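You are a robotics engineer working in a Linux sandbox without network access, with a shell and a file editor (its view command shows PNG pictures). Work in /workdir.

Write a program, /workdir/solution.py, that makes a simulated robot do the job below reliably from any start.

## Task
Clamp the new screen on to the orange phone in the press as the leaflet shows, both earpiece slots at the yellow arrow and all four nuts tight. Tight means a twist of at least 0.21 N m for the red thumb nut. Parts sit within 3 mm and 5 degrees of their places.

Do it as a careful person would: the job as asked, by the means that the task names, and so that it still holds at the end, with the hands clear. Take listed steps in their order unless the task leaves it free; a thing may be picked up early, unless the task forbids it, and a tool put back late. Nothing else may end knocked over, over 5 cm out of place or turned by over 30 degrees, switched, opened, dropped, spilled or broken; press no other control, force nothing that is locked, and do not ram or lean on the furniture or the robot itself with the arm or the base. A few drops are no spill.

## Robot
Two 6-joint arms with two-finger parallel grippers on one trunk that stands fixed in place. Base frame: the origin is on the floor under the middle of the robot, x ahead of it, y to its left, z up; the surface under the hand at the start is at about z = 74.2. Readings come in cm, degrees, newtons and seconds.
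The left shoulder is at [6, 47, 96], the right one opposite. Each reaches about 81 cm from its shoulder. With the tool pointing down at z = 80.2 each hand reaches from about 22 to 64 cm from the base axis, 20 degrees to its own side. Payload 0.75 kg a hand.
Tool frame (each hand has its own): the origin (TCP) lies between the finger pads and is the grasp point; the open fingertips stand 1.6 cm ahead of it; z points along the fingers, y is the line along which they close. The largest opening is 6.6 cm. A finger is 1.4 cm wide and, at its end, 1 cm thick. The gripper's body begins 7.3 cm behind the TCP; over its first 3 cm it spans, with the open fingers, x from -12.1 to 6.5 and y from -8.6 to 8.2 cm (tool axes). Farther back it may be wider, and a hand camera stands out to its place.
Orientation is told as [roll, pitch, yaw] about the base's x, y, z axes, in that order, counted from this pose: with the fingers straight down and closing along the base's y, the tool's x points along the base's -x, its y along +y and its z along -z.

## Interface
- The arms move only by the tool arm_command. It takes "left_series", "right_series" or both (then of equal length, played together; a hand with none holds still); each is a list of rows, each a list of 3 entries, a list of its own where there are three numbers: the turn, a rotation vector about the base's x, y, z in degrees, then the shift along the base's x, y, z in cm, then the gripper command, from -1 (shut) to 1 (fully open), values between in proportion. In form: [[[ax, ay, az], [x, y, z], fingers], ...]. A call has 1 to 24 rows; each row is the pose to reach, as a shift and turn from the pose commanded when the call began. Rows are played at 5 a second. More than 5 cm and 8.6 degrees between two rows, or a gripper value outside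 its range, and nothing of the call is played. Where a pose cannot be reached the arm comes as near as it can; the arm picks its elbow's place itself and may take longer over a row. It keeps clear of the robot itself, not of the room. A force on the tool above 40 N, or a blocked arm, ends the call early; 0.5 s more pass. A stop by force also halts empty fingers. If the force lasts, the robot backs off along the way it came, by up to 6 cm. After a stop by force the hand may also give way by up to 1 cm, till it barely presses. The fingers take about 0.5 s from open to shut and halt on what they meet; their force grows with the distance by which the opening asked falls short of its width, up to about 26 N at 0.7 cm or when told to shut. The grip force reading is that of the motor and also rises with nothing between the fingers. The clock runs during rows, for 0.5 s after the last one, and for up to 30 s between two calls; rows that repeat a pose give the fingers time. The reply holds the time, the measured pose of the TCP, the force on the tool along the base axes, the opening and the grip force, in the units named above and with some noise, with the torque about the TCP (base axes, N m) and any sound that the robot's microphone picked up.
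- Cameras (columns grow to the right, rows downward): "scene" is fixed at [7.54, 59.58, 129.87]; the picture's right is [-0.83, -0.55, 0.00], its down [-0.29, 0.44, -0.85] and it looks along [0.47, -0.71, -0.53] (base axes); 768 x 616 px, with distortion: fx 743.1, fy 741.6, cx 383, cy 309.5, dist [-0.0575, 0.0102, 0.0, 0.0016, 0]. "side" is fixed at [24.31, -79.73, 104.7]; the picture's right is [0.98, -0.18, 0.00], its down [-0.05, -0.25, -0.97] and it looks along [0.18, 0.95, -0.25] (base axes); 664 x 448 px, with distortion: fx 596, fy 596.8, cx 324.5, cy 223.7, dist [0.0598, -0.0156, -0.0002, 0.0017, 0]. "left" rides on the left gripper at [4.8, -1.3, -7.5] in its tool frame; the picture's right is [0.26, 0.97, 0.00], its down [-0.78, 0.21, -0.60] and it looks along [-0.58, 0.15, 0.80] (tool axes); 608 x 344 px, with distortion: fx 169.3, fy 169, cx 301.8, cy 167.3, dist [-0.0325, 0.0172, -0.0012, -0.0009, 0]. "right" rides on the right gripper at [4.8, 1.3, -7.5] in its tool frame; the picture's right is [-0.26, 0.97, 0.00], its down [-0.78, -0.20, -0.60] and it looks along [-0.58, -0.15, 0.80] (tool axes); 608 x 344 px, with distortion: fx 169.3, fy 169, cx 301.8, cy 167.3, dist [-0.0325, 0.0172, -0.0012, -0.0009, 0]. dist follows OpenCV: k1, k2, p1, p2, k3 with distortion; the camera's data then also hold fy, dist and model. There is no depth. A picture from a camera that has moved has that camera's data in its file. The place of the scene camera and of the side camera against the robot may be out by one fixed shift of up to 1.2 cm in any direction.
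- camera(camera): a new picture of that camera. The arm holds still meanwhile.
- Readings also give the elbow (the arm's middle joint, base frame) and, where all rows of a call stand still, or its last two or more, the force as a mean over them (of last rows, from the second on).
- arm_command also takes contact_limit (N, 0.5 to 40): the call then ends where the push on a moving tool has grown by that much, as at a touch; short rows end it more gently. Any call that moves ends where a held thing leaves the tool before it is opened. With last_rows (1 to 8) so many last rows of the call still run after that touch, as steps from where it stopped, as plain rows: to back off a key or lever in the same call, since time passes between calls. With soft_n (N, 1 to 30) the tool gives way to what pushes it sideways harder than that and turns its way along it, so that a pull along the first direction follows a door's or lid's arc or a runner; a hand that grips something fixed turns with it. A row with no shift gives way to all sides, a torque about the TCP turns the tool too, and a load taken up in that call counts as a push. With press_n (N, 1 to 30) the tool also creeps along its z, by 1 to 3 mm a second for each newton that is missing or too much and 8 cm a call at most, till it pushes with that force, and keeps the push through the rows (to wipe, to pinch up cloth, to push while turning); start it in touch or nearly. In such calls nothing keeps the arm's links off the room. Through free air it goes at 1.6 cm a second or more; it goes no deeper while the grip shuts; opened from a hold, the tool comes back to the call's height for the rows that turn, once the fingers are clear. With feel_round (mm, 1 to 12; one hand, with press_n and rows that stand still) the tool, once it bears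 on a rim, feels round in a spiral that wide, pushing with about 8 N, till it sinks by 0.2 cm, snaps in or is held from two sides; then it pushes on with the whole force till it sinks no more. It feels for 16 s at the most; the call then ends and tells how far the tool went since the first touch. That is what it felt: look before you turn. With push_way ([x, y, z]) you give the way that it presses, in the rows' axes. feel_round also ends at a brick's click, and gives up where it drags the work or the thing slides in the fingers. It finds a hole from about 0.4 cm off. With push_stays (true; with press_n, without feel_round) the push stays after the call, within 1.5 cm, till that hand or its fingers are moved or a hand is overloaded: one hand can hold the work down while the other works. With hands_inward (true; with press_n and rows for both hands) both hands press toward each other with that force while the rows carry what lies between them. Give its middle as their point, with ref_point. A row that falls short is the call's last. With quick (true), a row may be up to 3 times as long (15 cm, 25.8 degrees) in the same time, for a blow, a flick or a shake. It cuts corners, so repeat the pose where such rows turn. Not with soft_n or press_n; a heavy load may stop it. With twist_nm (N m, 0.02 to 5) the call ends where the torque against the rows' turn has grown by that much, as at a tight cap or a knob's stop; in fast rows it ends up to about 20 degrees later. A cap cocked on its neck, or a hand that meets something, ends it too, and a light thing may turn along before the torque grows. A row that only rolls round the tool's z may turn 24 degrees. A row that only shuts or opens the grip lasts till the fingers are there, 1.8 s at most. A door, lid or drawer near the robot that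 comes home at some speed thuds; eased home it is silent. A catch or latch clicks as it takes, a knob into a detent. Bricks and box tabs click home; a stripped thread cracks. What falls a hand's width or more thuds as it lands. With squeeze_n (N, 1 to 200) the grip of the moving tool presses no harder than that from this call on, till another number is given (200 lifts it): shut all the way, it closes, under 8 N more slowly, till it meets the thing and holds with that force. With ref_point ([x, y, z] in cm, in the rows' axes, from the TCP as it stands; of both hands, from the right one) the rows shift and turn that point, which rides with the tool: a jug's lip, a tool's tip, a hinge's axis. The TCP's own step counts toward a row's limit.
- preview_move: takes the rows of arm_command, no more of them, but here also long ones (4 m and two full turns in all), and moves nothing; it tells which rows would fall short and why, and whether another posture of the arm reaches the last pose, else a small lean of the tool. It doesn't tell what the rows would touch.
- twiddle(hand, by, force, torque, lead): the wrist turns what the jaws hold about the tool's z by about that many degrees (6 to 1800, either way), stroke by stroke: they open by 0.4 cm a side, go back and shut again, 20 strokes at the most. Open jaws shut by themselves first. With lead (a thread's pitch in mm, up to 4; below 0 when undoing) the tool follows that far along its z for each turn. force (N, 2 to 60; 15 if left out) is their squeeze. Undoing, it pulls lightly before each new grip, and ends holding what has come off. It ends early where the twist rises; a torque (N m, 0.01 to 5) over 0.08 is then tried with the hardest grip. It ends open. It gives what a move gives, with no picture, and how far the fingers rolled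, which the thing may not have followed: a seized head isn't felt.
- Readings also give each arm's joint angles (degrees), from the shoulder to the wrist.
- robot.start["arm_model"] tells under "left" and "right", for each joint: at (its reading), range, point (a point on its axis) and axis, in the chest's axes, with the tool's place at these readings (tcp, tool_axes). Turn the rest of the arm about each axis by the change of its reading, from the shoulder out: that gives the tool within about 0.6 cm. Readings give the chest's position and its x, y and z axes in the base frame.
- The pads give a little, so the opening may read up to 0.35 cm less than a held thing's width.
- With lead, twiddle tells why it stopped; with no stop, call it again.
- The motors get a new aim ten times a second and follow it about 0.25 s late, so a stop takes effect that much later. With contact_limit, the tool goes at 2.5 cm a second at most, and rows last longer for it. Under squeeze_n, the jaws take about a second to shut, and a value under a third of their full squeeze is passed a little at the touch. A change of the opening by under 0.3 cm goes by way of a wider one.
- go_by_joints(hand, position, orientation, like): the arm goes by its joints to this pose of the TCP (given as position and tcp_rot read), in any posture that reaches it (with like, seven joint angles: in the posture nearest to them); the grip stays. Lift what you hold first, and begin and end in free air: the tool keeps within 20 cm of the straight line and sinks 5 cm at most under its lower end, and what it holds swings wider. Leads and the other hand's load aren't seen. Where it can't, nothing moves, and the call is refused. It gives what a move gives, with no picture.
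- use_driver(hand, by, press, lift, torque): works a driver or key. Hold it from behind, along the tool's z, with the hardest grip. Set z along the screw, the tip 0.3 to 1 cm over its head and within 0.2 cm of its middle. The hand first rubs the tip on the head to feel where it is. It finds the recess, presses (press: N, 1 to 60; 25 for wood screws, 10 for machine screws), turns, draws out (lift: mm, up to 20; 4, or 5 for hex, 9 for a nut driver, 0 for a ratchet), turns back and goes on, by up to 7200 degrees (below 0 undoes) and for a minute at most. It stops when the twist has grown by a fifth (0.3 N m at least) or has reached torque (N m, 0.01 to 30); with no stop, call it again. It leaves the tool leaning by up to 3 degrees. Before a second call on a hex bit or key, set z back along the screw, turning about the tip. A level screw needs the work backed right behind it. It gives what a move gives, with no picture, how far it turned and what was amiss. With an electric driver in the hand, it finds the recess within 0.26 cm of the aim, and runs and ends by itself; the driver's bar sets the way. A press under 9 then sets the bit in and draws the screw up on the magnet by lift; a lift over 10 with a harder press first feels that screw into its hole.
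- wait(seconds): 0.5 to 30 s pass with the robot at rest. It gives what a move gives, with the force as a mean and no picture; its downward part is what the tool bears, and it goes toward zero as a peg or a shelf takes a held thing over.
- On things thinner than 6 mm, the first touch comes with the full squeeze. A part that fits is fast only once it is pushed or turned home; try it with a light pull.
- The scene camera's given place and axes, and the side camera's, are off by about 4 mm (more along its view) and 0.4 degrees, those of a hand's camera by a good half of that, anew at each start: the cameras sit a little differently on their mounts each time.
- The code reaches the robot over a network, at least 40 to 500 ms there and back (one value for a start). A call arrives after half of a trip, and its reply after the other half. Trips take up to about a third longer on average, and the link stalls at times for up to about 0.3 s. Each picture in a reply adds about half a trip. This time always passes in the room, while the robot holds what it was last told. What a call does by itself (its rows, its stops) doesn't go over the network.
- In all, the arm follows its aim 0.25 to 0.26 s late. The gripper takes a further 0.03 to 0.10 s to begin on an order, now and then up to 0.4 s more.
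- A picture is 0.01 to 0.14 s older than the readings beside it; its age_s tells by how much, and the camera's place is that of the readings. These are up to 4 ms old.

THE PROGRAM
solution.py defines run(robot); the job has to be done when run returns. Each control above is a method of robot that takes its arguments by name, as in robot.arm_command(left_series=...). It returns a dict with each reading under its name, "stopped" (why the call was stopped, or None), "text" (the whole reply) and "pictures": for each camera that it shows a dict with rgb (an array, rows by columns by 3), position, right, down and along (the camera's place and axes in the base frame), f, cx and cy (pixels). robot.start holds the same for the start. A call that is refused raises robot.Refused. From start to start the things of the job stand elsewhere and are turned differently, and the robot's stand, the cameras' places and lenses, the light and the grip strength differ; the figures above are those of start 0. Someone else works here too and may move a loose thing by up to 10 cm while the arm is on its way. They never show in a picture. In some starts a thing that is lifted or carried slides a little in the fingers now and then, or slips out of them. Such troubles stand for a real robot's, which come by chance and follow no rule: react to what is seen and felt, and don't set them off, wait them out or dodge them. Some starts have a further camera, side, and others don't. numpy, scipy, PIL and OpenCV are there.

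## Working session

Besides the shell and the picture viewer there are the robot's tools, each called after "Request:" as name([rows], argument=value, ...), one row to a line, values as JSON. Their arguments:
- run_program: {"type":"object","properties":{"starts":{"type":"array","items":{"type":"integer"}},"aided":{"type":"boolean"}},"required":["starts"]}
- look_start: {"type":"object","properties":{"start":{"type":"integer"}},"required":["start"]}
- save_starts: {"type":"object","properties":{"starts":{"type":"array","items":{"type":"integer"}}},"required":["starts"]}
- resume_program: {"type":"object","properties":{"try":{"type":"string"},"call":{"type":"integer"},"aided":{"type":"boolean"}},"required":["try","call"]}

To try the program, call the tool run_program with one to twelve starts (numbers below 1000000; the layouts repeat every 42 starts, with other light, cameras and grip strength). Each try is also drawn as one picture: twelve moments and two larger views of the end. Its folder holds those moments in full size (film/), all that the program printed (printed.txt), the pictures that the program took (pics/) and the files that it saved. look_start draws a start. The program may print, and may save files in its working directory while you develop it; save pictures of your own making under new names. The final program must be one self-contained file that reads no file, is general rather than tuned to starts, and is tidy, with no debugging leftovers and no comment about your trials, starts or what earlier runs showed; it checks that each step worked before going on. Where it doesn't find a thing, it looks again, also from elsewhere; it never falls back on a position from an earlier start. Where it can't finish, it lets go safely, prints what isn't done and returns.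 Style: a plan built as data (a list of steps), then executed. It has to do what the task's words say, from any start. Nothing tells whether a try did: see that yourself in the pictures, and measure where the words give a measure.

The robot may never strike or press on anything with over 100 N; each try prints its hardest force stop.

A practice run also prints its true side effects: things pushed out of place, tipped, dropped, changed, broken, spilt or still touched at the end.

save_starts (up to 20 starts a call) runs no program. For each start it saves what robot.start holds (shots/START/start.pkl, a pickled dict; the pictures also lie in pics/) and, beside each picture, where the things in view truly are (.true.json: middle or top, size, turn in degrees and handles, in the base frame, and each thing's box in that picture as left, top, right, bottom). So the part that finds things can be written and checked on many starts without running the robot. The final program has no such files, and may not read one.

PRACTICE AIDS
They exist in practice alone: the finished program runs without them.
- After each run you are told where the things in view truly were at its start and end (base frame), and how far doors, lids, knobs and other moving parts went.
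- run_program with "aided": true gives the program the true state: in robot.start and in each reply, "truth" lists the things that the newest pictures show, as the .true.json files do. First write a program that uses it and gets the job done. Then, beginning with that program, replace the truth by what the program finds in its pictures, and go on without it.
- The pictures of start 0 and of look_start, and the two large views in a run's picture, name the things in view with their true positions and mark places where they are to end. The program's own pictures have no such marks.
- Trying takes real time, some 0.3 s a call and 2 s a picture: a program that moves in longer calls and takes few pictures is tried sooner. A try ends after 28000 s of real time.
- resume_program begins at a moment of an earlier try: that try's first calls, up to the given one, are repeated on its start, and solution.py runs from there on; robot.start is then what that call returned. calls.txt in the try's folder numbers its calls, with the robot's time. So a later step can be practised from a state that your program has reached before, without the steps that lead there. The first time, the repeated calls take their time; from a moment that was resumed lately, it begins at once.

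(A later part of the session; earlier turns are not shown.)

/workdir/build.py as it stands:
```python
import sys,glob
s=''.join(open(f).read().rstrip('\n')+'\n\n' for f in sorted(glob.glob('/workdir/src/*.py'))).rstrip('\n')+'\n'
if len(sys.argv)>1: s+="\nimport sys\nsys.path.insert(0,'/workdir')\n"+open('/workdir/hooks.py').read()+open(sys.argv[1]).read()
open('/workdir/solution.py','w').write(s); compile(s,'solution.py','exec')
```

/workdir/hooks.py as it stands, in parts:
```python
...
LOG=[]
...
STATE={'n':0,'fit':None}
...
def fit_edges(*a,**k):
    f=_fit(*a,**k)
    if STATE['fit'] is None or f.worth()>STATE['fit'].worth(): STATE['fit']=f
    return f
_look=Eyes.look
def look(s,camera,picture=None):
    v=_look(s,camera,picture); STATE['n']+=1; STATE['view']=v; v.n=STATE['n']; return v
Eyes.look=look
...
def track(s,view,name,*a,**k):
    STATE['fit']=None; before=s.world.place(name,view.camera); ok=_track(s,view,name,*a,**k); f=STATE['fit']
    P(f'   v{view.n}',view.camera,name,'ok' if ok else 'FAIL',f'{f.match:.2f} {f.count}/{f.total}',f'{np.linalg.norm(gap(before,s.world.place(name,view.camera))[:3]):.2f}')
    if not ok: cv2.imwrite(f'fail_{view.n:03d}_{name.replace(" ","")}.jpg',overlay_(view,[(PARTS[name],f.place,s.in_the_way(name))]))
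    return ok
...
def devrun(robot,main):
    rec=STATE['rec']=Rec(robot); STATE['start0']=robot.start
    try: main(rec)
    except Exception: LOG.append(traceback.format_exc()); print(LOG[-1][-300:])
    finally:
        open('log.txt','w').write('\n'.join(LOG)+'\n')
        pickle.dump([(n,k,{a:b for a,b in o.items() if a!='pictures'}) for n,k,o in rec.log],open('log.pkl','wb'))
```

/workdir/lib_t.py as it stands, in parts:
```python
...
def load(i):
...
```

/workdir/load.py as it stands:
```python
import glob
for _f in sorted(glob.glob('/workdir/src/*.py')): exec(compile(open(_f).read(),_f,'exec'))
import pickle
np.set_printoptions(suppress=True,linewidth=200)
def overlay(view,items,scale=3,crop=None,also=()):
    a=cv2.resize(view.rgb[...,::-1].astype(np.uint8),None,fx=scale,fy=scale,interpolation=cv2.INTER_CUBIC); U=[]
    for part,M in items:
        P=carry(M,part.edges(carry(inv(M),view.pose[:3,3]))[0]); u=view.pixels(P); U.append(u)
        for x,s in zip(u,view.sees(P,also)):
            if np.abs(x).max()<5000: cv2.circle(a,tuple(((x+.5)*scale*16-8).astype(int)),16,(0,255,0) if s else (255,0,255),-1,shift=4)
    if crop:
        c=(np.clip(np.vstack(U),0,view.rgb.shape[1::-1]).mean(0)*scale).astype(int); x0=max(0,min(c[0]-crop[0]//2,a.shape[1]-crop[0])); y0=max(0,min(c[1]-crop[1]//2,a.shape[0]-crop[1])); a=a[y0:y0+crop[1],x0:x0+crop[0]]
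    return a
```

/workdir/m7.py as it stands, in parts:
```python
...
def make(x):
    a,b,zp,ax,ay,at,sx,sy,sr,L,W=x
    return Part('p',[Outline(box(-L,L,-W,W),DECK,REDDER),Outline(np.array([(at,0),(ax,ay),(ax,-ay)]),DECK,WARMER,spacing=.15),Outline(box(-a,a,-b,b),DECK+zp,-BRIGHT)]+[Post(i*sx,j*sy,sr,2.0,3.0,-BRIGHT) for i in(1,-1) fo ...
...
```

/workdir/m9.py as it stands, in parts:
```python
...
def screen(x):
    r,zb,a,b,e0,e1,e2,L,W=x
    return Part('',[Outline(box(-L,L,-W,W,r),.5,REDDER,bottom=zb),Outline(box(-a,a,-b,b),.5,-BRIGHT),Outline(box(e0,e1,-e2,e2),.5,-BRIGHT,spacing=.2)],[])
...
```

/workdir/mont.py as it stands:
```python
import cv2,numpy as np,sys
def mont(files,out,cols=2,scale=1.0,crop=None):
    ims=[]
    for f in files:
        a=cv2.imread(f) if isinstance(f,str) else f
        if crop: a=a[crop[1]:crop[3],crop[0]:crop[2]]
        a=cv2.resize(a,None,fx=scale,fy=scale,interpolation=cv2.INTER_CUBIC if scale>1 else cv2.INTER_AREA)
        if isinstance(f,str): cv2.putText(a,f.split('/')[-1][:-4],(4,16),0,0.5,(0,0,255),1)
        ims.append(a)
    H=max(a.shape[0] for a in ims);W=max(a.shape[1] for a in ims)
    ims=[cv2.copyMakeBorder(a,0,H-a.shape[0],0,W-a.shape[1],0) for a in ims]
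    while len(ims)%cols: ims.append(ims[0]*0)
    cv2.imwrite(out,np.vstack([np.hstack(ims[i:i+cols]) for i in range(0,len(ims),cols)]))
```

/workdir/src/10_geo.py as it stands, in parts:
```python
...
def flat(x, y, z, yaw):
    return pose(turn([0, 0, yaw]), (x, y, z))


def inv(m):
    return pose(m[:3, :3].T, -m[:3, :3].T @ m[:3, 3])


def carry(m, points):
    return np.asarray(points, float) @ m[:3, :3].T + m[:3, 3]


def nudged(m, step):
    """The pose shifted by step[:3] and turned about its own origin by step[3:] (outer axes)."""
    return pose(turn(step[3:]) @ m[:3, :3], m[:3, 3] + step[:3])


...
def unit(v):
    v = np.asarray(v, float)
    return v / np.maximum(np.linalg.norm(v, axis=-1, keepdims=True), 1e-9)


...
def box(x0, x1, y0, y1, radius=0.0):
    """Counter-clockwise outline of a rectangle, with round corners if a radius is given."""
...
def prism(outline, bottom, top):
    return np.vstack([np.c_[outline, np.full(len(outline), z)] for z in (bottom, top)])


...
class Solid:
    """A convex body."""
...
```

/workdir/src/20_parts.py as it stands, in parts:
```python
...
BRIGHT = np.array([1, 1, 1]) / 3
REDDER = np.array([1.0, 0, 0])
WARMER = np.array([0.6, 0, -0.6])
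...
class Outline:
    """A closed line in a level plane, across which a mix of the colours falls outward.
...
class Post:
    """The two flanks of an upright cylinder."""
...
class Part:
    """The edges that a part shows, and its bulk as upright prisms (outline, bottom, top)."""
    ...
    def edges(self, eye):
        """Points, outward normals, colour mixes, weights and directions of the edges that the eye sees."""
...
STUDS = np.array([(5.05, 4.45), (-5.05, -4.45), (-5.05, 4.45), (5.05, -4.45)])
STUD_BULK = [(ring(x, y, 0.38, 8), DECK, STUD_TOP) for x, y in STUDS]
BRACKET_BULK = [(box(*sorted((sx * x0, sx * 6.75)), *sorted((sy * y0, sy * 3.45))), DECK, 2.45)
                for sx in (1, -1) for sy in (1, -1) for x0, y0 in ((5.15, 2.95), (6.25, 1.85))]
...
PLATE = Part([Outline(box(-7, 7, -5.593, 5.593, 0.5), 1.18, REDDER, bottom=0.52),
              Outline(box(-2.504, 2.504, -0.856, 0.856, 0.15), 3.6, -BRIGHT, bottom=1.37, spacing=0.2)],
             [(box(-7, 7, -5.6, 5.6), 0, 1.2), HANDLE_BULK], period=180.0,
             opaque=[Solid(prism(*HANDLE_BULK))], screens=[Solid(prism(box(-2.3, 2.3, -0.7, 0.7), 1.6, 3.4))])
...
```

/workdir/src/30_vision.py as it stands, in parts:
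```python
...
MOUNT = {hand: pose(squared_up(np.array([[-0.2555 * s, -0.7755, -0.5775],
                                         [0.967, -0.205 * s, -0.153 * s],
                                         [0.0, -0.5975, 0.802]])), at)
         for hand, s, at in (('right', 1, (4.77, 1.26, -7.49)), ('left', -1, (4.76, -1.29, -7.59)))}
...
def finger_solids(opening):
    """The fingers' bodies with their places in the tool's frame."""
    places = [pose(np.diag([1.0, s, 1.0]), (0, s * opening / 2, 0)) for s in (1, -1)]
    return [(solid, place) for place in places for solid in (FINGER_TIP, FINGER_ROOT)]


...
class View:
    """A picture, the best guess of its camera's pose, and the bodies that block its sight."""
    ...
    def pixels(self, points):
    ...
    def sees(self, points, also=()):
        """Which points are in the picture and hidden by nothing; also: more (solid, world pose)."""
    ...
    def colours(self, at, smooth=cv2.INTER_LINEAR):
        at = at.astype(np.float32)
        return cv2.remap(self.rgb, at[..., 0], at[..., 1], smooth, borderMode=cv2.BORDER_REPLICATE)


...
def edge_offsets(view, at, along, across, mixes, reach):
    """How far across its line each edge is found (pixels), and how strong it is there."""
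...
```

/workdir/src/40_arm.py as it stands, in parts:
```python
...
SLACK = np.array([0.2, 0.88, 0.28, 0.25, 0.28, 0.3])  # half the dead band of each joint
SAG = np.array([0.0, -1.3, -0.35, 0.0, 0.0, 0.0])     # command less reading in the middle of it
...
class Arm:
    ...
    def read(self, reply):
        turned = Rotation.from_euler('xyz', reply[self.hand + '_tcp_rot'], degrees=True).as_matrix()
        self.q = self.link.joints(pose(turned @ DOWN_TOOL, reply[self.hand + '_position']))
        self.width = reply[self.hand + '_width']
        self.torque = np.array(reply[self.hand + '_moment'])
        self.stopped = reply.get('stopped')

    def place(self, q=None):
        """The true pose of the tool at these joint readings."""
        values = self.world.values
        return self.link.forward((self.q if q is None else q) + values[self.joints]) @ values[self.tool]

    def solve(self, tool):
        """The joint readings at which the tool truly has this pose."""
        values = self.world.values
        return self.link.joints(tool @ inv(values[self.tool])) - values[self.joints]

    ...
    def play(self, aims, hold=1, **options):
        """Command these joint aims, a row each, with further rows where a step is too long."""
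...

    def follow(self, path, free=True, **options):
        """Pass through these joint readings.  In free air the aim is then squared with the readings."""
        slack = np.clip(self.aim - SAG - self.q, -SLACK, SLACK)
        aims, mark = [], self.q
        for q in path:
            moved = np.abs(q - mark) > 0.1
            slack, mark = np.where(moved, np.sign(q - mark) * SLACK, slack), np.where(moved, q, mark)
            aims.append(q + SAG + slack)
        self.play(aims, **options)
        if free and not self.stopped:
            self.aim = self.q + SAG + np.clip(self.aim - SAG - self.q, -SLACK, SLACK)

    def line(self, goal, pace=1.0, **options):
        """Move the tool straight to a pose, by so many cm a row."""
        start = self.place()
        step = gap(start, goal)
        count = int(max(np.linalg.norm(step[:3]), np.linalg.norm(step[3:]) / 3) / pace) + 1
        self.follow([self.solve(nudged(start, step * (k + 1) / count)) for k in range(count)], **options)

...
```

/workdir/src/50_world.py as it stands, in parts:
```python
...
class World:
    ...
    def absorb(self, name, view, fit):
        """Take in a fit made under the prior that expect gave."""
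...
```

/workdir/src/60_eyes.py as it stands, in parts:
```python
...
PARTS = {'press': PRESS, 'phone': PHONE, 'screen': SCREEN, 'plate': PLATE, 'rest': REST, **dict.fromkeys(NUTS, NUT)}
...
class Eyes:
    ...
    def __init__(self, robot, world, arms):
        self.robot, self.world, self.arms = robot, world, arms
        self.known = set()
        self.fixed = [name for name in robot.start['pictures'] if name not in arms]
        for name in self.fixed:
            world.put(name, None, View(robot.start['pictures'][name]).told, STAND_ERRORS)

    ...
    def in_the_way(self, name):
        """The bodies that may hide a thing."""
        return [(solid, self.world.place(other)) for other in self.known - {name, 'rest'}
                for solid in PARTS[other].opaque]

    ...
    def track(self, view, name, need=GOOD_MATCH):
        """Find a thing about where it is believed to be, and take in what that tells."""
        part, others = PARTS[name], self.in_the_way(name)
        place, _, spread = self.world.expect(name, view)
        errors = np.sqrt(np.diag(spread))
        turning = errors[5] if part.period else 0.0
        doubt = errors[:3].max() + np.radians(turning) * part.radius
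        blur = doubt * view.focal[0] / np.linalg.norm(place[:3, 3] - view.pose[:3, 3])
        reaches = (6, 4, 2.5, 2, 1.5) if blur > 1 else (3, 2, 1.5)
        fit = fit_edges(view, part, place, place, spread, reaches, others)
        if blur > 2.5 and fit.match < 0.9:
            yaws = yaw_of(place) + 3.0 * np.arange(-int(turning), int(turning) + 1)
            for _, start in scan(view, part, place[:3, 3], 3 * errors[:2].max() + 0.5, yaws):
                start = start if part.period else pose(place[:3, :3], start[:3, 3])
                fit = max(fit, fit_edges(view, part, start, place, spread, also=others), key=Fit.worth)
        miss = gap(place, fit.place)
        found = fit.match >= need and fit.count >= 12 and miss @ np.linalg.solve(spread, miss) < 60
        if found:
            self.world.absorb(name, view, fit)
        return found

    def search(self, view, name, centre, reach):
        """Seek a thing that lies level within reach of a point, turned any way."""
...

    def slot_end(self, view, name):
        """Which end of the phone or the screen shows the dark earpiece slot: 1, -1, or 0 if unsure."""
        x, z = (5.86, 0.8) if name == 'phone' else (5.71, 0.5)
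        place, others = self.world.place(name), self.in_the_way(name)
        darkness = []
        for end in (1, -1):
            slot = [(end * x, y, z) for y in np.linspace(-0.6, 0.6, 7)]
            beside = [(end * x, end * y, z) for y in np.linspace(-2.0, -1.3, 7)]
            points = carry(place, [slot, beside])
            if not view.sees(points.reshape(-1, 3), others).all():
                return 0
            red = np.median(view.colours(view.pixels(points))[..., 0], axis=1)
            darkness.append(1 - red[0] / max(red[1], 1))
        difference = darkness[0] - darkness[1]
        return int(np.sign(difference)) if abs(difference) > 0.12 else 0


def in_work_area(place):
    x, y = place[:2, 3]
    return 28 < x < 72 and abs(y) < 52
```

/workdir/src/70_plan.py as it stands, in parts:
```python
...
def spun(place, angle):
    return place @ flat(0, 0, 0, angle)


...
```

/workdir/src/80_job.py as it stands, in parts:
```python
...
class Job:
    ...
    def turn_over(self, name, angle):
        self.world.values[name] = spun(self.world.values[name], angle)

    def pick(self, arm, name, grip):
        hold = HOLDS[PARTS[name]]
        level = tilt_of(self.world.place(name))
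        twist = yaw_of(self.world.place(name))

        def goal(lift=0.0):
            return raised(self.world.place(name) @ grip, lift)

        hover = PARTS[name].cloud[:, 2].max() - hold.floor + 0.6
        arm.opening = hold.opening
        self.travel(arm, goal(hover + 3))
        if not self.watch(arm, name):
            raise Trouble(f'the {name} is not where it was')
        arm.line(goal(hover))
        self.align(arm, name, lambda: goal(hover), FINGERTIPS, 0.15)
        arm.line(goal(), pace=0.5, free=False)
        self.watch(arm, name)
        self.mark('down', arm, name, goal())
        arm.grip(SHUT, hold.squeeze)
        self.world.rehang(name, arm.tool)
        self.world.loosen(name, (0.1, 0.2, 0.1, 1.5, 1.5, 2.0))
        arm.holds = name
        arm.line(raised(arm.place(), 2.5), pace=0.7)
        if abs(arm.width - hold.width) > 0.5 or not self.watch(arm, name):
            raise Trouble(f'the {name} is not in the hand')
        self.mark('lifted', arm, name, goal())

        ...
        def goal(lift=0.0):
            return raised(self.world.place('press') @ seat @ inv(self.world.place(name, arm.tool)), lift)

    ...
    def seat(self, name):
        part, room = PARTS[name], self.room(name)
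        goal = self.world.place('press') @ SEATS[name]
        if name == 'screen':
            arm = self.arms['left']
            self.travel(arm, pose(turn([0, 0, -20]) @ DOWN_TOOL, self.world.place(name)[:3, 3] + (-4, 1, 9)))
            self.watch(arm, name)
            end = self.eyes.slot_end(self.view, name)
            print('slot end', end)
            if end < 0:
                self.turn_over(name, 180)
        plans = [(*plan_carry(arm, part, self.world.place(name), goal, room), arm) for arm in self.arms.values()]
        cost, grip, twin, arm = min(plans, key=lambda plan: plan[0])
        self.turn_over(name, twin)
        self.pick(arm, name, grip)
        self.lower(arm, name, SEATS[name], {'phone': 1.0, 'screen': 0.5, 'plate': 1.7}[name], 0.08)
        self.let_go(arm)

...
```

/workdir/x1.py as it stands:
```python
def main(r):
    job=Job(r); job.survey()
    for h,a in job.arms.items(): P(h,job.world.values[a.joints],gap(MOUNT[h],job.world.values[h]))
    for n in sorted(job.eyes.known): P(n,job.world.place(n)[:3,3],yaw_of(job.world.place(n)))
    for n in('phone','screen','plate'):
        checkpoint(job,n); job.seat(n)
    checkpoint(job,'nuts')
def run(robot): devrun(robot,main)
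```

```bash
cd /workdir/runs/011_start2; grep -v '^  File\|^    [a-z^]' log.txt | cut -c1-170 | awk '!/nut . ok/' | head -90; ls *.jpg
```

```text
   v2 side press ok 0.78 286/367 0.09
   v2 side phone ok 0.77 193/252 0.03
   v2 side screen ok 0.85 181/214 0.03
   v3 left phone ok 0.99 250/252 1.99
   v3 left screen ok 0.90 165/214 0.02
   v4 left press ok 0.97 231/388 0.95
   v4 left phone ok 0.99 182/252 0.59
   v4 left screen ok 1.00 214/214 0.02
   v5 left press ok 1.00 339/393 0.35
   v5 left phone ok 1.00 171/252 0.05
   v5 left screen ok 0.98 209/214 0.10
   v6 right plate ok 0.91 223/244 0.41
   v7 right press ok 0.96 263/388 0.31
   v7 right screen ok 0.76 163/214 0.12
   v7 right plate ok 0.85 151/244 0.32
   v8 right press ok 1.00 346/393 0.30
   v8 right phone ok 0.82 135/252 0.02
   v8 right plate ok 0.72 174/244 0.09
left [ 0.22 -0.02 -0.15 -3.39 -0.41 -1.03] [-0.17 0.14 0.07 0.04 -0.1 -0.01]
right [-0.24 -0.54 -0.17 3.11 -2.6 -0.47] [ 0.07 0.01 -0.21 -0.07 -0.04 -0.02]
nut 1 [ 51.56 -23.83 74.2 ] -0.87
nut 2 [ 35.31 -12.78 74.24] -5.04
nut 3 [ 45.39 -14.56 74.22] -4.53
nut 4 [ 42.03 -25.44 74.18] -0.81
phone [40.59 15.86 74.27] 175.37
plate [56.53 -6.85 74.18] 77.02
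press [39.52 0.04 74.1 ] -89.73
rest [58.19 18.14 74.21] 67.63
screen [58.19 18.14 75.41] 67.63
CHECKPOINT phone call 17
   v9 left phone ok 0.99 250/252 0.16
   v10 left phone ok 0.99 243/252 0.03
   v11 left phone ok 0.99 245/252 0.01
  align 0.16 looks 2
   v12 left phone ok 0.99 240/252 0.02
#26 t=62 down phone left miss [-0.14 0.07 -0.05 0.44 -0.07 -0.74] w 6.56 F [-10.  9.  6.]
      in press [-15.9  1.11  0.2  -0.09 -0.07 -94.88] in tool [-0.16 -0.07 1.69] z 0.06
   v13 left phone ok 0.99 225/252 0.16
#29 t=66 lifted phone left miss [-0.13 -0.03 -0.05 0.53 0.16 -0.74] w 5.78 F [ 2. -1. -8.]
      in press [-15.97  1.13  2.65  0.1  0.23 -94.78] in tool [-0.14 0.02 1.7 ] z 2.51
   v14 left press ok 0.90 73/392 0.21
   v14 left phone ok 0.99 224/252 0.01
   v15 left press ok 0.96 113/384 0.06
   v15 left phone ok 0.98 222/252 0.00
   v16 left press ok 0.96 104/383 0.03
   v16 left phone ok 0.99 225/252 0.00
   v17 left press ok 0.97 107/385 0.03
   v17 left phone ok 0.99 225/252 0.01
  align 0.08 looks 3
#40 t=83 hover phone left miss [-0.08 -0.01 1.13 0.29 -0.21 -0.12] w 5.78 F [ 1. -3. 2.]
      in press [ 0.  -0.07 2.96 0.21 0.29 -0.12] in tool [-0.15 0.02 1.7 ] z 2.86
   v18 left press ok 0.99 101/384 0.03
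   v18 left phone ok 0.99 225/252 0.00
#42 t=86 seated phone left miss [-0.02 -0.05 0.23 0.  -0.03 -0.29] w 5.78 F [-0. -0. 10.]
      in press [ 0.05 -0.02 2.06 0.03 0.  -0.29] in tool [-0.15 0.02 1.7 ] z 1.96
   v19 left press ok 0.96 171/392 0.09
   v19 left phone ok 0.99 250/252 0.04
#45 t=90 left phone left miss [0. 0. 0. 0. 0. 0.] w 6.61 F [ 12. -16. -5.]
      in press [ 0.04 -0.01 2.1  0.09 -0.01 -0.33] in tool [-0.38 0.41 5.68] z 1.99
CHECKPOINT screen call 45
   v20 left screen ok 0.99 176/214 0.18
   v21 left screen ok 1.00 210/214 0.14
   v22 left screen ok 1.00 204/214 0.04
  align 0.13 looks 1
   v23 left screen ok 1.00 198/214 0.10
#53 t=104 down screen left miss [-0.25 0.15 -0.88 0.31 0.63 0.02] w 6.61 F [ 4. -2. 4.]
      in press [-18.13 18.54  1.32 -0.01  0.3 156.93] in tool [ 0.05 -0.29 0.77] z 1.22
   v24 left screen ok 0.96 172/214 0.14
#56 t=108 lifted screen left miss [ 0.03 0.07 -0.92 0.27 0.51 0.11] w 5.71 F [13. -7. -7.]
      in press [-18.46 17.87  2.43  0.36  1.77 156.8 ] in tool [0.08 0.01 0.73] z 2.33
Traceback (most recent call last):
<run_path>.Trouble: the left arm was stopped on its way: stopped in row 9 (left hand): the held thing left the tool; the commanded pose is now the measured one

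m_012_down.jpg
m_013_lifted.jpg
m_017_hover.jpg
m_018_seated.jpg
m_019_left.jpg
m_023_down.jpg
m_024_lifted.jpg
```

```bash
cd /workdir; python -c "
from mont import mont
d='runs/011_start2/'
mont([d+x for x in('m_018_seated.jpg','m_019_left.jpg','m_023_down.jpg','m_024_lifted.jpg')],'v/a.png',2,.75)"
```

```text
(no output)
```

View /workdir/v/a.png

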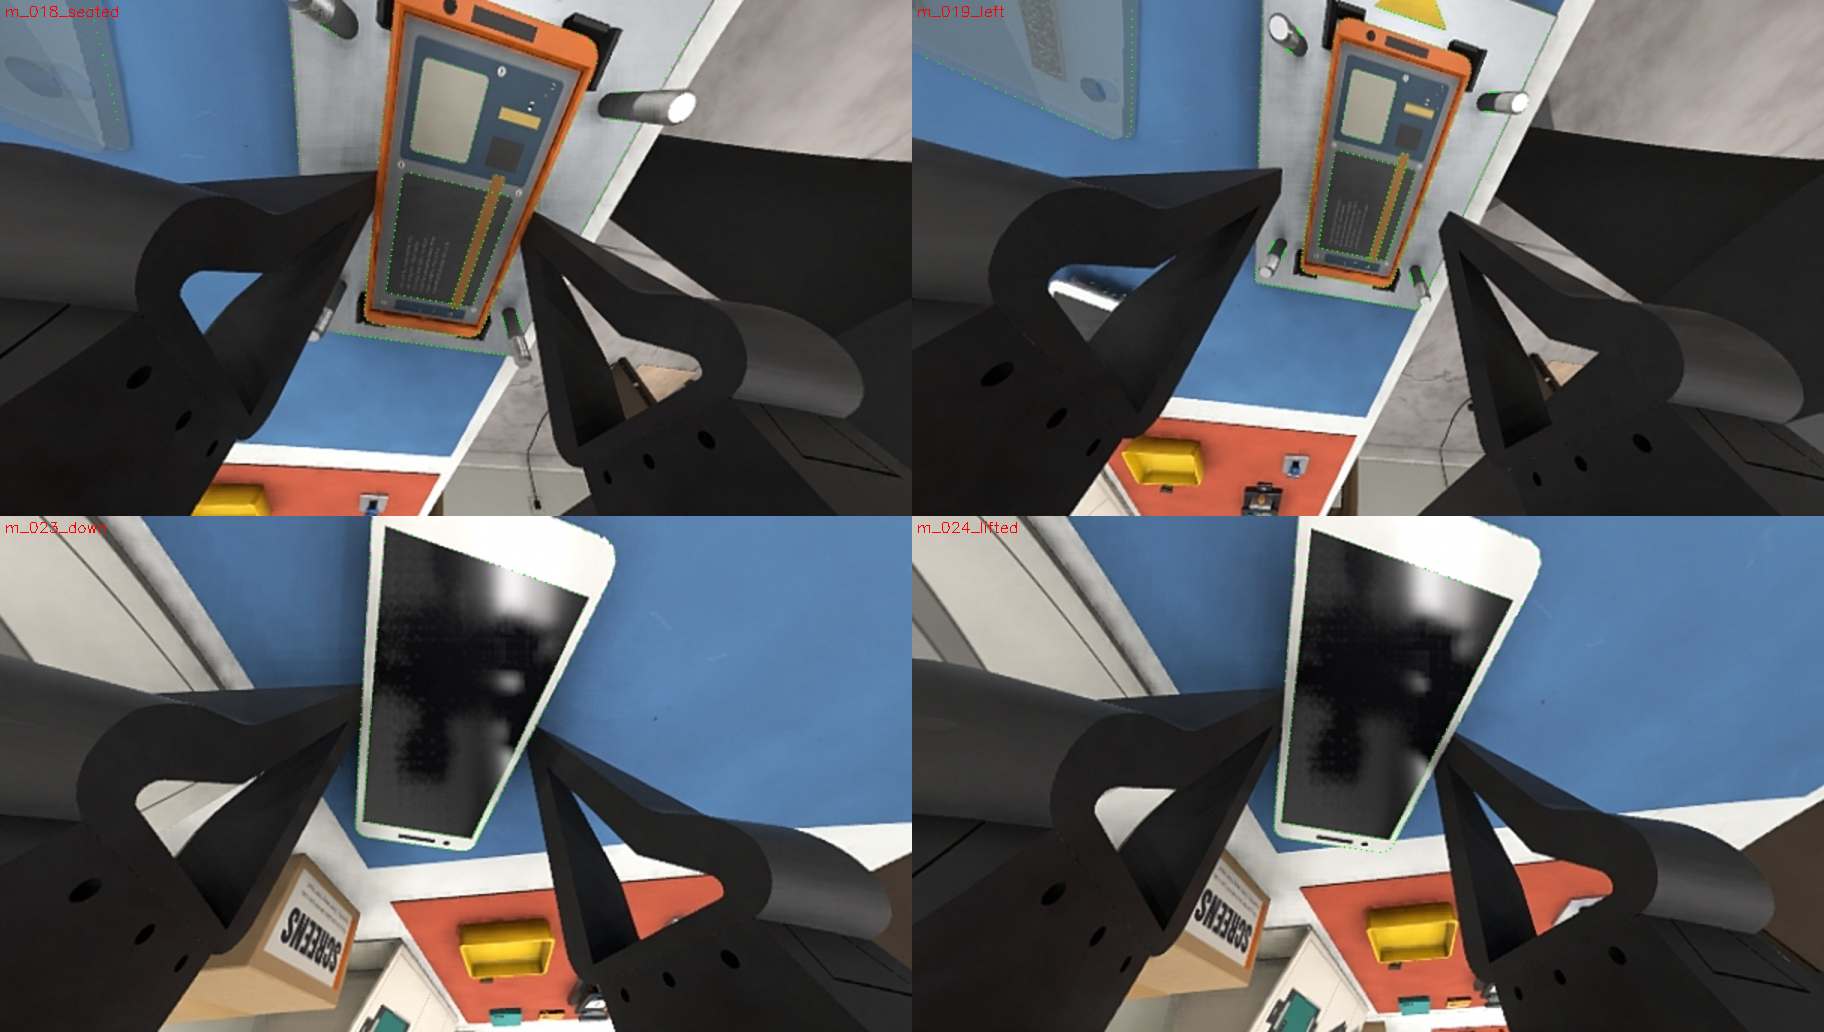

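```bash
cd /workdir; python - <<'E'
s=open('src/40_arm.py').read()
a=s.index("    def follow("); b=s.index("    def line(")
s=s[:a]+'''    def follow(self, path, free=True, **options):
        """Pass through these joint readings.  In free air the aim is then squared with the readings."""
        slack = np.clip(self.aim - SAG - self.q, -SLACK, SLACK)
        aims, mark, run = [], self.q, np.zeros(6)
        for q in path:
            step = np.where(np.abs(q - mark) > 0.1, q - mark, 0)
            slack = np.where(step != 0, np.sign(step) * SLACK, slack)
            mark, run = mark + step, np.where(step * run < 0, 0, run) + step
            aims.append(q + SAG + slack)
        self.play(aims, **options)
        if free and not self.stopped:
            reckoned = np.clip(self.aim - SAG - self.q, -SLACK, SLACK)
            self.aim = self.q + SAG + np.where(np.abs(run) > 0.7, slack, reckoned)

'''+s[b:]
open('src/40_arm.py','w').write(s)
s=open('src/60_eyes.py').read()
s=s.replace("        self.known = set()\n","        self.known = set()\n        self.slot_sign = 0.0  # evidence that the screen's slot is at the end that its x points to\n")
s=s.replace("            self.world.absorb(name, view, fit)\n        return found","            self.world.absorb(name, view, fit)\n            if name == 'screen':\n                self.slot_sign += self.slot_darkness(view, 1) - self.slot_darkness(view, -1)\n        return found")
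a=s.index("    def slot_end("); b=s.index("def in_work_area")
s=s[:a]+'''    def slot_darkness(self, view, end):
        """How much darker than the bezel beside it the place of the slot is, at one end of the screen."""
        points = carry(self.world.place('screen'), [[(end * 5.71, end * y, 0.5) for y in np.linspace(*span, 7)]
                                                    for span in ((-0.6, 0.6), (-2.0, -1.3))])
        if not view.sees(points.reshape(-1, 3), self.in_the_way('screen')).all():
            return 0.0
        slot, bezel = np.median(view.colours(view.pixels(points))[..., 0], axis=1)
        return max(0.0, 0.94 - slot / bezel) if bezel > 90 else 0.0


'''+s[b:]
open('src/60_eyes.py','w').write(s)
s=open('src/80_job.py').read()
a=s.index("        if name == 'screen':\n            arm = self.arms['left']"); b=s.index("        plans = [")
s=s[:a]+"        if name == 'screen' and self.eyes.slot_sign < 0:\n            self.turn_over(name, 180)\n"+s[b:]
s=s.replace("spun(self.world.values[name], angle)\n","spun(self.world.values[name], angle)\n        if name == 'screen' and angle:\n            self.eyes.slot_sign *= -1\n")
s=s.replace("        arm.line(goal(), pace=0.5, free=False)\n","        arm.line(goal(0.3), pace=0.5)\n        arm.line(goal(), pace=0.5, free=False)\n")
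open('src/80_job.py','w').write(s)
s=open('hooks.py').read()
s=s.replace("    if not ok: cv2","    if ok and name=='screen': LOG[-1]+=f' slot {s.slot_darkness(view,1):.2f} {s.slot_darkness(view,-1):.2f}'\n    if ok: KEEP.append((view.n,view.camera,name,s.world.place(name,view.camera),getattr(s.arms.get(view.camera),'width',0),s.world.parents[name]))\n    if not ok: cv2").replace("LOG=[]","LOG=[];KEEP=[];PICS={}")
s=s.replace("v=_look(s,camera,picture); STATE['n']+=1;","v=_look(s,camera,picture); STATE['n']+=1; PICS[STATE['n']]=picture or STATE['rec'].log[-1][2]['pictures'][camera];")
s=s.replace("        open('log.txt'","        if STATE.get('keep'): pickle.dump((KEEP,PICS),open('keep.pkl','wb'))\n        open('log.txt'")
open('hooks.py','w').write(s)
E
sed -i "s/^def main(r):/def main(r):\n    STATE['keep']=1/" x1.py; python build.py x1.py
cat > lg <<'E'
#!/bin/bash
# lg RUN [pattern to drop]
grep -v '^  File\|^    [a-z~^]\|^ *[~^]' /workdir/runs/$1*/log.txt | grep -v "${2:-  v.* ok }" | cut -c1-190
E
chmod +x lg
```

```text
(no output)
```

Request:
run_program(starts=[2])

```text
start 2: the program ran to its end; ended at 185 s after 105 calls; force stops 0; side effects: none; picture: runs/012_start2/film.png
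truly, at the start (base frame, cm): screen press middle [38.7, -0.6, 76.5], turned -90.0 degrees; orange phone middle [39.9, 15.2, 74.6], turned 175.0 degrees; new phone screen middle [57.5, 17.3, 75.6], turned 67.0 degrees; clear press plate middle [55.5, -7.5, 76.0], turned -104.0 degrees; red thumb nut middle [34.5, -13.2, 75.0], turned -44.0 degrees; red thumb nut middle [41.0, -25.7, 75.0], turned 171.0 degrees; red thumb nut middle [44.5, -15.0, 75.0], turned 139.0 degrees; red thumb nut middle [50.6, -24.3, 75.0], turned 116.0 degrees; screen rest middle [57.5, 17.3, 74.8], turned -113.0 degrees; new port board middle [39.0, 42.0, 75.6], turned 0.0 degrees; board rest middle [39.0, 42.0, 74.8], turned -90.0 degrees
truly, at the end (base frame, cm): screen press middle [38.7, -0.6, 76.5], turned -90.0 degrees; orange phone middle [38.7, -0.5, 76.4], turned -90.0 degrees; new phone screen middle [38.7, -0.5, 76.8], turned -90.0 degrees; clear press plate middle [38.7, -0.5, 78.9], turned -90.0 degrees; red thumb nut middle [34.5, -13.2, 75.0], turned -44.0 degrees; red thumb nut middle [41.0, -25.7, 75.0], turned 171.0 degrees; red thumb nut middle [44.5, -15.0, 75.0], turned 139.0 degrees; red thumb nut middle [50.6, -24.3, 75.0], turned 116.0 degrees; new port board middle [39.0, 42.0, 75.6], turned 0.0 degrees; board rest middle [39.0, 42.0, 74.8], turned -90.0 degrees; screen rest middle [57.5, 17.3, 74.8], turned -113.0 degrees; yellow scrap tray middle [55.5, 42.0, 75.1], turned -90.0 degrees; press leaflet middle [74.7, -2.9, 87.3], turned -91.0 degrees
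```

```bash
cd /workdir; ./lg 012 | tail -n +11; grep slot runs/012*/log.txt
```

```text
screen [58.18 18.12 75.41] 67.52
CHECKPOINT phone call 17
  align 0.14 looks 1
#25 t=64 down phone left miss [-0.09 -0.2  0.06 -0.41 0.06 -0.01] w 6.57 F [-3. 4. 4.]
      in press [-15.88  1.11  0.2  -0.09 -0.04 -94.88] in tool [-0.09 0.22 1.81] z 0.07
#28 t=68 lifted phone left miss [-0.07 -0.02 0.05 -0.11 0.03 0.03] w 5.80 F [ 2. -2. -9.]
      in press [-15.6  1.19  2.92  0.3  -0.24 -94.66] in tool [-0.08 0.03 1.8 ] z 2.78
  align 0.04 looks 1
#35 t=81 hover phone left miss [ 0.03 -0.02 0.94 -0.24 0.33 0.03] w 5.80 F [ 1. -3. 3.]
      in press [ 0.03 0.02 2.77 -0.33 -0.23 0.03] in tool [-0.09 0.03 1.81] z 2.67
#37 t=83 seated phone left miss [ 0.01 -0.03 0.23 0.05 -0.09 -0.13] w 5.80 F [-5. 7. 11.]
      in press [ 0.03 0.01 2.07 0.09 0.05 -0.13] in tool [-0.09 0.03 1.81] z 1.97
#40 t=87 left phone left miss [0. 0. 0. 0. 0. 0.] w 6.61 F [-0. -0. -7.]
      in press [ 0.03 0.01 2.09 -0.02 0.04 -0.11] in tool [-0.34 -0.01 5.43] z 1.98
CHECKPOINT screen call 40
  align 0.10 looks 3
#51 t=101 down screen left miss [ 0.08 0.  0.17 -0.46 -0.19 -0.26] w 6.61 F [ 5. -2. 2.]
      in press [-18.07 18.64  1.32 -0.02  0.24 157.13] in tool [0.02 0.08 1.81] z 1.22
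#54 t=106 lifted screen left miss [ 0.04 0.03 0.11 -0.23 0.13 -0.07] w 5.71 F [ 1. -0. -8.]
      in press [-18.17 18.44  3.81  0.57  1.12 157.09] in tool [0.04 0.02 1.76] z 3.71
  align 0.11 looks 4
#66 t=127 hover screen left miss [ 0.06 -0.07 0.68 0.  0.23 0.25] w 5.71 F [ 4. -4. 3.]
      in press [ 0.07 0.05 3.18 -0.23 0.01 0.25] in tool [0.04 0.02 1.76] z 3.07
#68 t=129 seated screen left miss [ 0.01 -0.06 0.23 0.03 -0.11 -0.73] w 5.72 F [-0. 1. 11.]
      in press [ 0.06 0.01 2.73 0.11 0.03 -0.73] in tool [0.04 0.02 1.76] z 2.62
#71 t=133 left screen left miss [0. 0. 0. 0. 0. 0.] w 6.59 F [ 0. -2. -7.]
      in press [-0.03 -0.09 2.6 -0.09 -0.07 0.06] in tool [-0.12 -0.14 5.23] z 2.49
CHECKPOINT plate call 71
  align 0.06 looks 3
#84 t=155 down plate right miss [-0.02 -0.11 -0.16 -0.17 0.13 -0.15] w 4.21 F [-1. -1. 4.]
      in press [ 7.06 16.98  0.1  0.04  0.16 -13.95] in tool [ 0.07 -0.  3.51] z 0.02
#87 t=160 lifted plate right miss [-0.02 -0.1 -0.31 0.08 0.27 0.2 ] w 1.74 F [ 2.  1. -10.]
      in press [ 7.34 16.46  1.65 -0.97 -0.89 -13.9 ] in tool [0.1 0.01 3.36] z 1.56
  align 0.13 looks 5
#100 t=179 hover plate right miss [-0.11 0.02 1.61 0.01 0.22 -0.06] w 1.74 F [-2. -3. 4.]
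      in press [-0.02 -0.12 4.61 -0.22 0.01 -0.06] in tool [-0.13 -0.02 3.59] z 4.50
#102 t=181 seated plate right miss [ 0.02 0.02 0.19 -0.51 0.81 0.14] w 1.74 F [-4. -6. 11.]
      in press [ 0.01 -0.02 3.18 -0.82 -0.5  0.14] in tool [-0.15 -0.04 3.49] z 3.07
#105 t=185 left plate right miss [0. 0. 0. 0. 0. 0.] w 2.78 F [ 1. 2. -7.]
      in press [-0.03 -0.1  3.57 -2.26 0.99 1.1 ] in tool [-1.18 -0.  6.19] z 3.46
CHECKPOINT nuts call 105
   v2 side screen ok 0.85 181/214 0.03 slot 0.67 0.00
   v3 left screen ok 0.91 165/214 0.05 slot 0.00 0.00
   v4 left screen ok 1.00 214/214 0.02 slot 0.77 0.00
   v5 left screen ok 0.95 204/214 0.08 slot 0.26 0.00
   v7 right screen ok 0.84 180/214 0.09 slot 0.09 0.00
   v17 left screen ok 1.00 205/214 0.25 slot 0.67 0.00
   v18 left screen ok 1.00 210/214 0.02 slot 0.76 0.00
   v19 left screen ok 1.00 203/214 0.03 slot 0.73 0.00
   v20 left screen ok 1.00 205/214 0.00 slot 0.68 0.00
   v21 left screen ok 1.00 203/214 0.02 slot 0.72 0.00
   v22 left screen ok 0.92 172/214 0.08 slot 0.73 0.00
   v23 left screen ok 0.99 185/214 0.00 slot 0.78 0.00
   v24 left screen ok 0.98 183/214 0.00 slot 0.77 0.00
   v25 left screen ok 0.98 182/214 0.00 slot 0.77 0.00
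   v26 left screen ok 0.98 182/214 0.00 slot 0.77 0.00
   v27 left screen ok 0.97 181/214 0.00 slot 0.76 0.00
   v28 left screen ok 0.98 183/214 0.00 slot 0.77 0.00
   v29 left screen ok 0.98 207/214 0.19 slot 0.74 0.00
```

```bash
cd /workdir; ./lg 012 xxx | tail -26 | grep '  v'; python -c "
from mont import mont
import glob
f=sorted(glob.glob('runs/012_start2/m_*'))
mont([f[-4],f[-3],f[-2],f[-1]],'v/a.png',2,.75)"
```

```text
   v36 right press ok 0.91 116/399 0.13
   v36 right plate ok 0.77 86/244 0.26
   v37 right press ok 0.96 110/394 0.07
   v37 right plate ok 0.78 87/244 0.02
   v38 right press ok 0.96 116/394 0.03
   v38 right plate ok 0.82 93/244 0.03
   v39 right press ok 0.95 116/394 0.01
   v39 right plate ok 0.83 95/244 0.05
   v40 right press ok 0.98 117/394 0.01
   v40 right plate ok 0.83 94/244 0.00
   v41 right press ok 0.96 114/394 0.03
   v41 right plate ok 0.81 92/244 0.01
   v42 right press ok 0.92 98/392 0.07
   v42 right plate ok 0.96 109/244 0.10
   v43 right press ok 0.99 182/396 0.07
   v43 right plate ok 0.71 121/232 0.42
```

View /workdir/v/a.png

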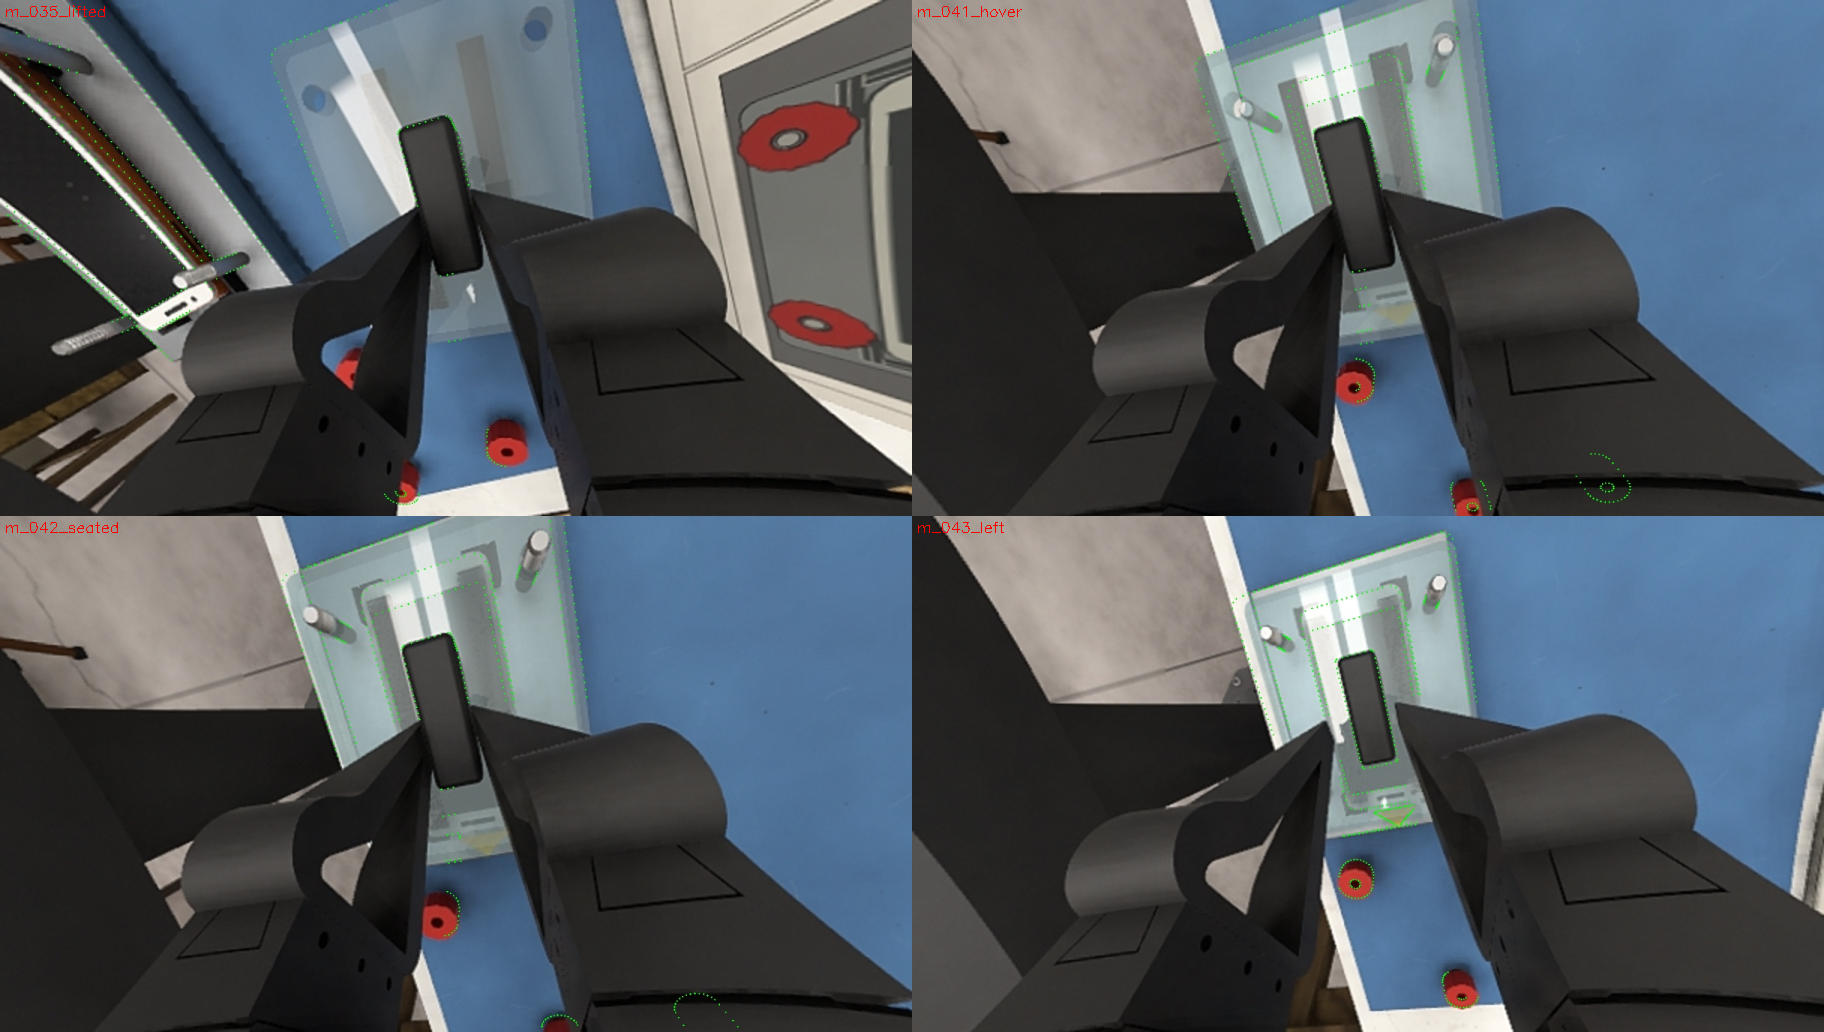

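```bash
cd /workdir; cat > bundle.py <<'E'
from load import *
def views(run,name,sel=lambda n:True):
    K,PI=pickle.load(open(glob.glob(f'runs/{run}*/keep.pkl')[0],'rb')); out=[]
    for n,cam,nm,M,w,par in K:
        if nm.split()[0]==name and cam in MOUNT and sel(n):
            v=View(PI[n],cam); v.pose=np.eye(4); v.n=n; v.blocks=[(s,inv(MOUNT[cam])@p) for s,p in finger_solids(w+.0)]
            v.also=[(s,m) for n2,_,nm2,m,_,_ in K if n2==n and nm2!=nm for s in PARTS[nm2].opaque]
            out.append([v,M])
    return out
def bundle(V,make,p,free=None,its=3):
    p=np.array(p,float); S=np.diag(np.square([.3,.3,.3,2,2,2]))
    for it in range(its):
        part=make(p); rows=[];rhs=[]; ms=[]
        for x in V:
            v,M=x; f=fit_edges(v,part,M,M,S,(2.5,2,1.5),v.also); x[1]=M=f.place; ms.append(f.match)
            eye=carry(inv(M),np.zeros(3)); E=part.edges(eye); seen=v.sees(carry(M,E[0]),v.also)
            pts,nor,mix,wt,way=(c[seen] for c in E); at=v.pixels(carry(M,pts)); al=unit(v.pixels(carry(M,pts+.02*way))-at); ac=np.c_[al[:,1],-al[:,0]]
            ac*=np.sign(((v.pixels(carry(M,pts+.02*nor))-at)*ac).sum(1))[:,None]; o,st=edge_offsets(v,at,al,ac,mix,2.5); W=np.sqrt(np.clip((st-4)/12,0,1))/(1+(o/.8)**2)
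            Jx=np.stack([((v.pixels(carry(nudged(M,.01*e),pts))-at)*ac).sum(1)/.01 for e in np.eye(6)],1); Jp=[]
            for e in np.eye(len(p)):
                q=make(p+1e-4*e).edges(eye)[0]
                Jp.append(((v.pixels(carry(M,q[seen]))-at)*ac).sum(1)/1e-4 if len(q)==len(seen) else 0*o)
            Jp=np.array(Jp).T*W[:,None]; Jx=Jx*W[:,None]; o=o*W; Pn=np.eye(len(o))-Jx@np.linalg.solve(Jx.T@Jx+np.linalg.inv(S)*.1,Jx.T)
            rows.append(Pn@Jp); rhs.append(Pn@o)
        A=np.vstack(rows); b=np.concatenate(rhs); C=np.linalg.inv(A.T@A+np.eye(len(p))*4); p=p+C@A.T@b
        print(np.round(p,3),'match %.3f rms %.3f'%(np.mean(ms),b.std()))
    print('sd',np.round(np.sqrt(np.diag(C))*.3,3)); return p
E
cat > t1.py <<'E'
from bundle import *
V=views('012','plate',lambda n:n<36)
def mk(p): return Part([Outline(box(-7,7,-5.6,5.6,.5),1.2,REDDER,bottom=p[0]),Outline(box(-p[1],p[1],-p[2],p[2],p[5]),p[3],-BRIGHT,bottom=p[4],spacing=.2)],screens=PLATE.screens)
bundle(V,mk,[.52,2.5,.856,3.6,1.37,.15])
V=views('012','press',lambda n:n<17)
def mk(p): return Part([Outline(box(-8.6,8.6,-5.99,5.99),1.5,REDDER),Outline(np.array([(p[0],0),(p[1],p[2]),(p[1],-p[2])]),1.5,WARMER,spacing=.15),Outline(box(-p[3],p[3],-p[4],p[4]),p[5],-BRIGHT,bottom=p[6])]+[Post(np.sign(x)*p[7],np.sign(y)*p[8],p[9],1.8,2.8,-BRIGHT) for x,y in STUDS],screens=[Solid(prism(o,a-.2,b-.2*(b<4))) for o,a,b in STUD_BULK+BRACKET_BULK])
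for x in V: x[1]=x[1]@flat(0,0,.2,0)
bundle(V,mk,[8.54,7.08,1.645,6.05,2.7,1.78,1.52,5.05,4.45,.387])
E
python t1.py
```

```text
[0.896 2.57  0.874 3.54  1.434 0.255] match 0.903 rms 0.210
[1.01  2.574 0.873 3.57  1.415 0.267] match 0.974 rms 0.168
[1.056 2.571 0.873 3.584 1.405 0.269] match 0.973 rms 0.161
sd [0.042 0.005 0.002 0.018 0.021 0.008]
[8.534 7.09  1.659 6.069 2.73  1.679 1.591 5.045 4.45  0.387] match 0.972 rms 0.165
[8.533 7.092 1.664 6.072 2.734 1.667 1.606 5.045 4.45  0.387] match 0.970 rms 0.150
[8.533 7.093 1.666 6.073 2.735 1.665 1.611 5.045 4.45  0.387] match 0.968 rms 0.149
sd [0.012 0.004 0.012 0.007 0.004 0.019 0.02  0.004 0.003 0.001]
```

```bash
cd /workdir; cat > t1.py <<'E'
from bundle import *
V=views('012','plate',lambda n:n<36)
def mk(p): return Part([Outline(box(-p[6],p[6],-p[7],p[7],.5),1.2,REDDER,spacing=.45),Outline(box(-p[6],p[6],-p[7],p[7],.5),p[0],REDDER,spacing=.45),Outline(box(-p[1],p[1],-p[2],p[2],p[5]),p[3],-BRIGHT,bottom=p[4],spacing=.2)],screens=PLATE.screens)
bundle(V,mk,[.4,2.55,.87,3.6,1.37,.25,7,5.6],its=4)
from mont import mont
ims=[]
for v,M in (V[0],V[3],V[-3],V[-1]):
    a=overlay(v,[(mk([.4,2.55,.87,3.6,1.37,.25,7,5.6]),M)],3,(800,500)); ims.append(a)
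mont(ims,'v/a.png',2)
E
python t1.py
```

```text
[0.441 2.447 0.832 3.507 1.402 0.256 6.683 5.35 ] match 0.914 rms 0.179
[0.514 2.47  0.855 3.526 1.445 0.257 6.663 5.351] match 0.566 rms 0.199
[0.58  2.469 0.864 3.533 1.486 0.25  6.629 5.325] match 0.627 rms 0.190
[0.624 2.462 0.865 3.526 1.5   0.245 6.592 5.295] match 0.641 rms 0.187
sd [0.015 0.032 0.011 0.032 0.012 0.01  0.085 0.068]
```

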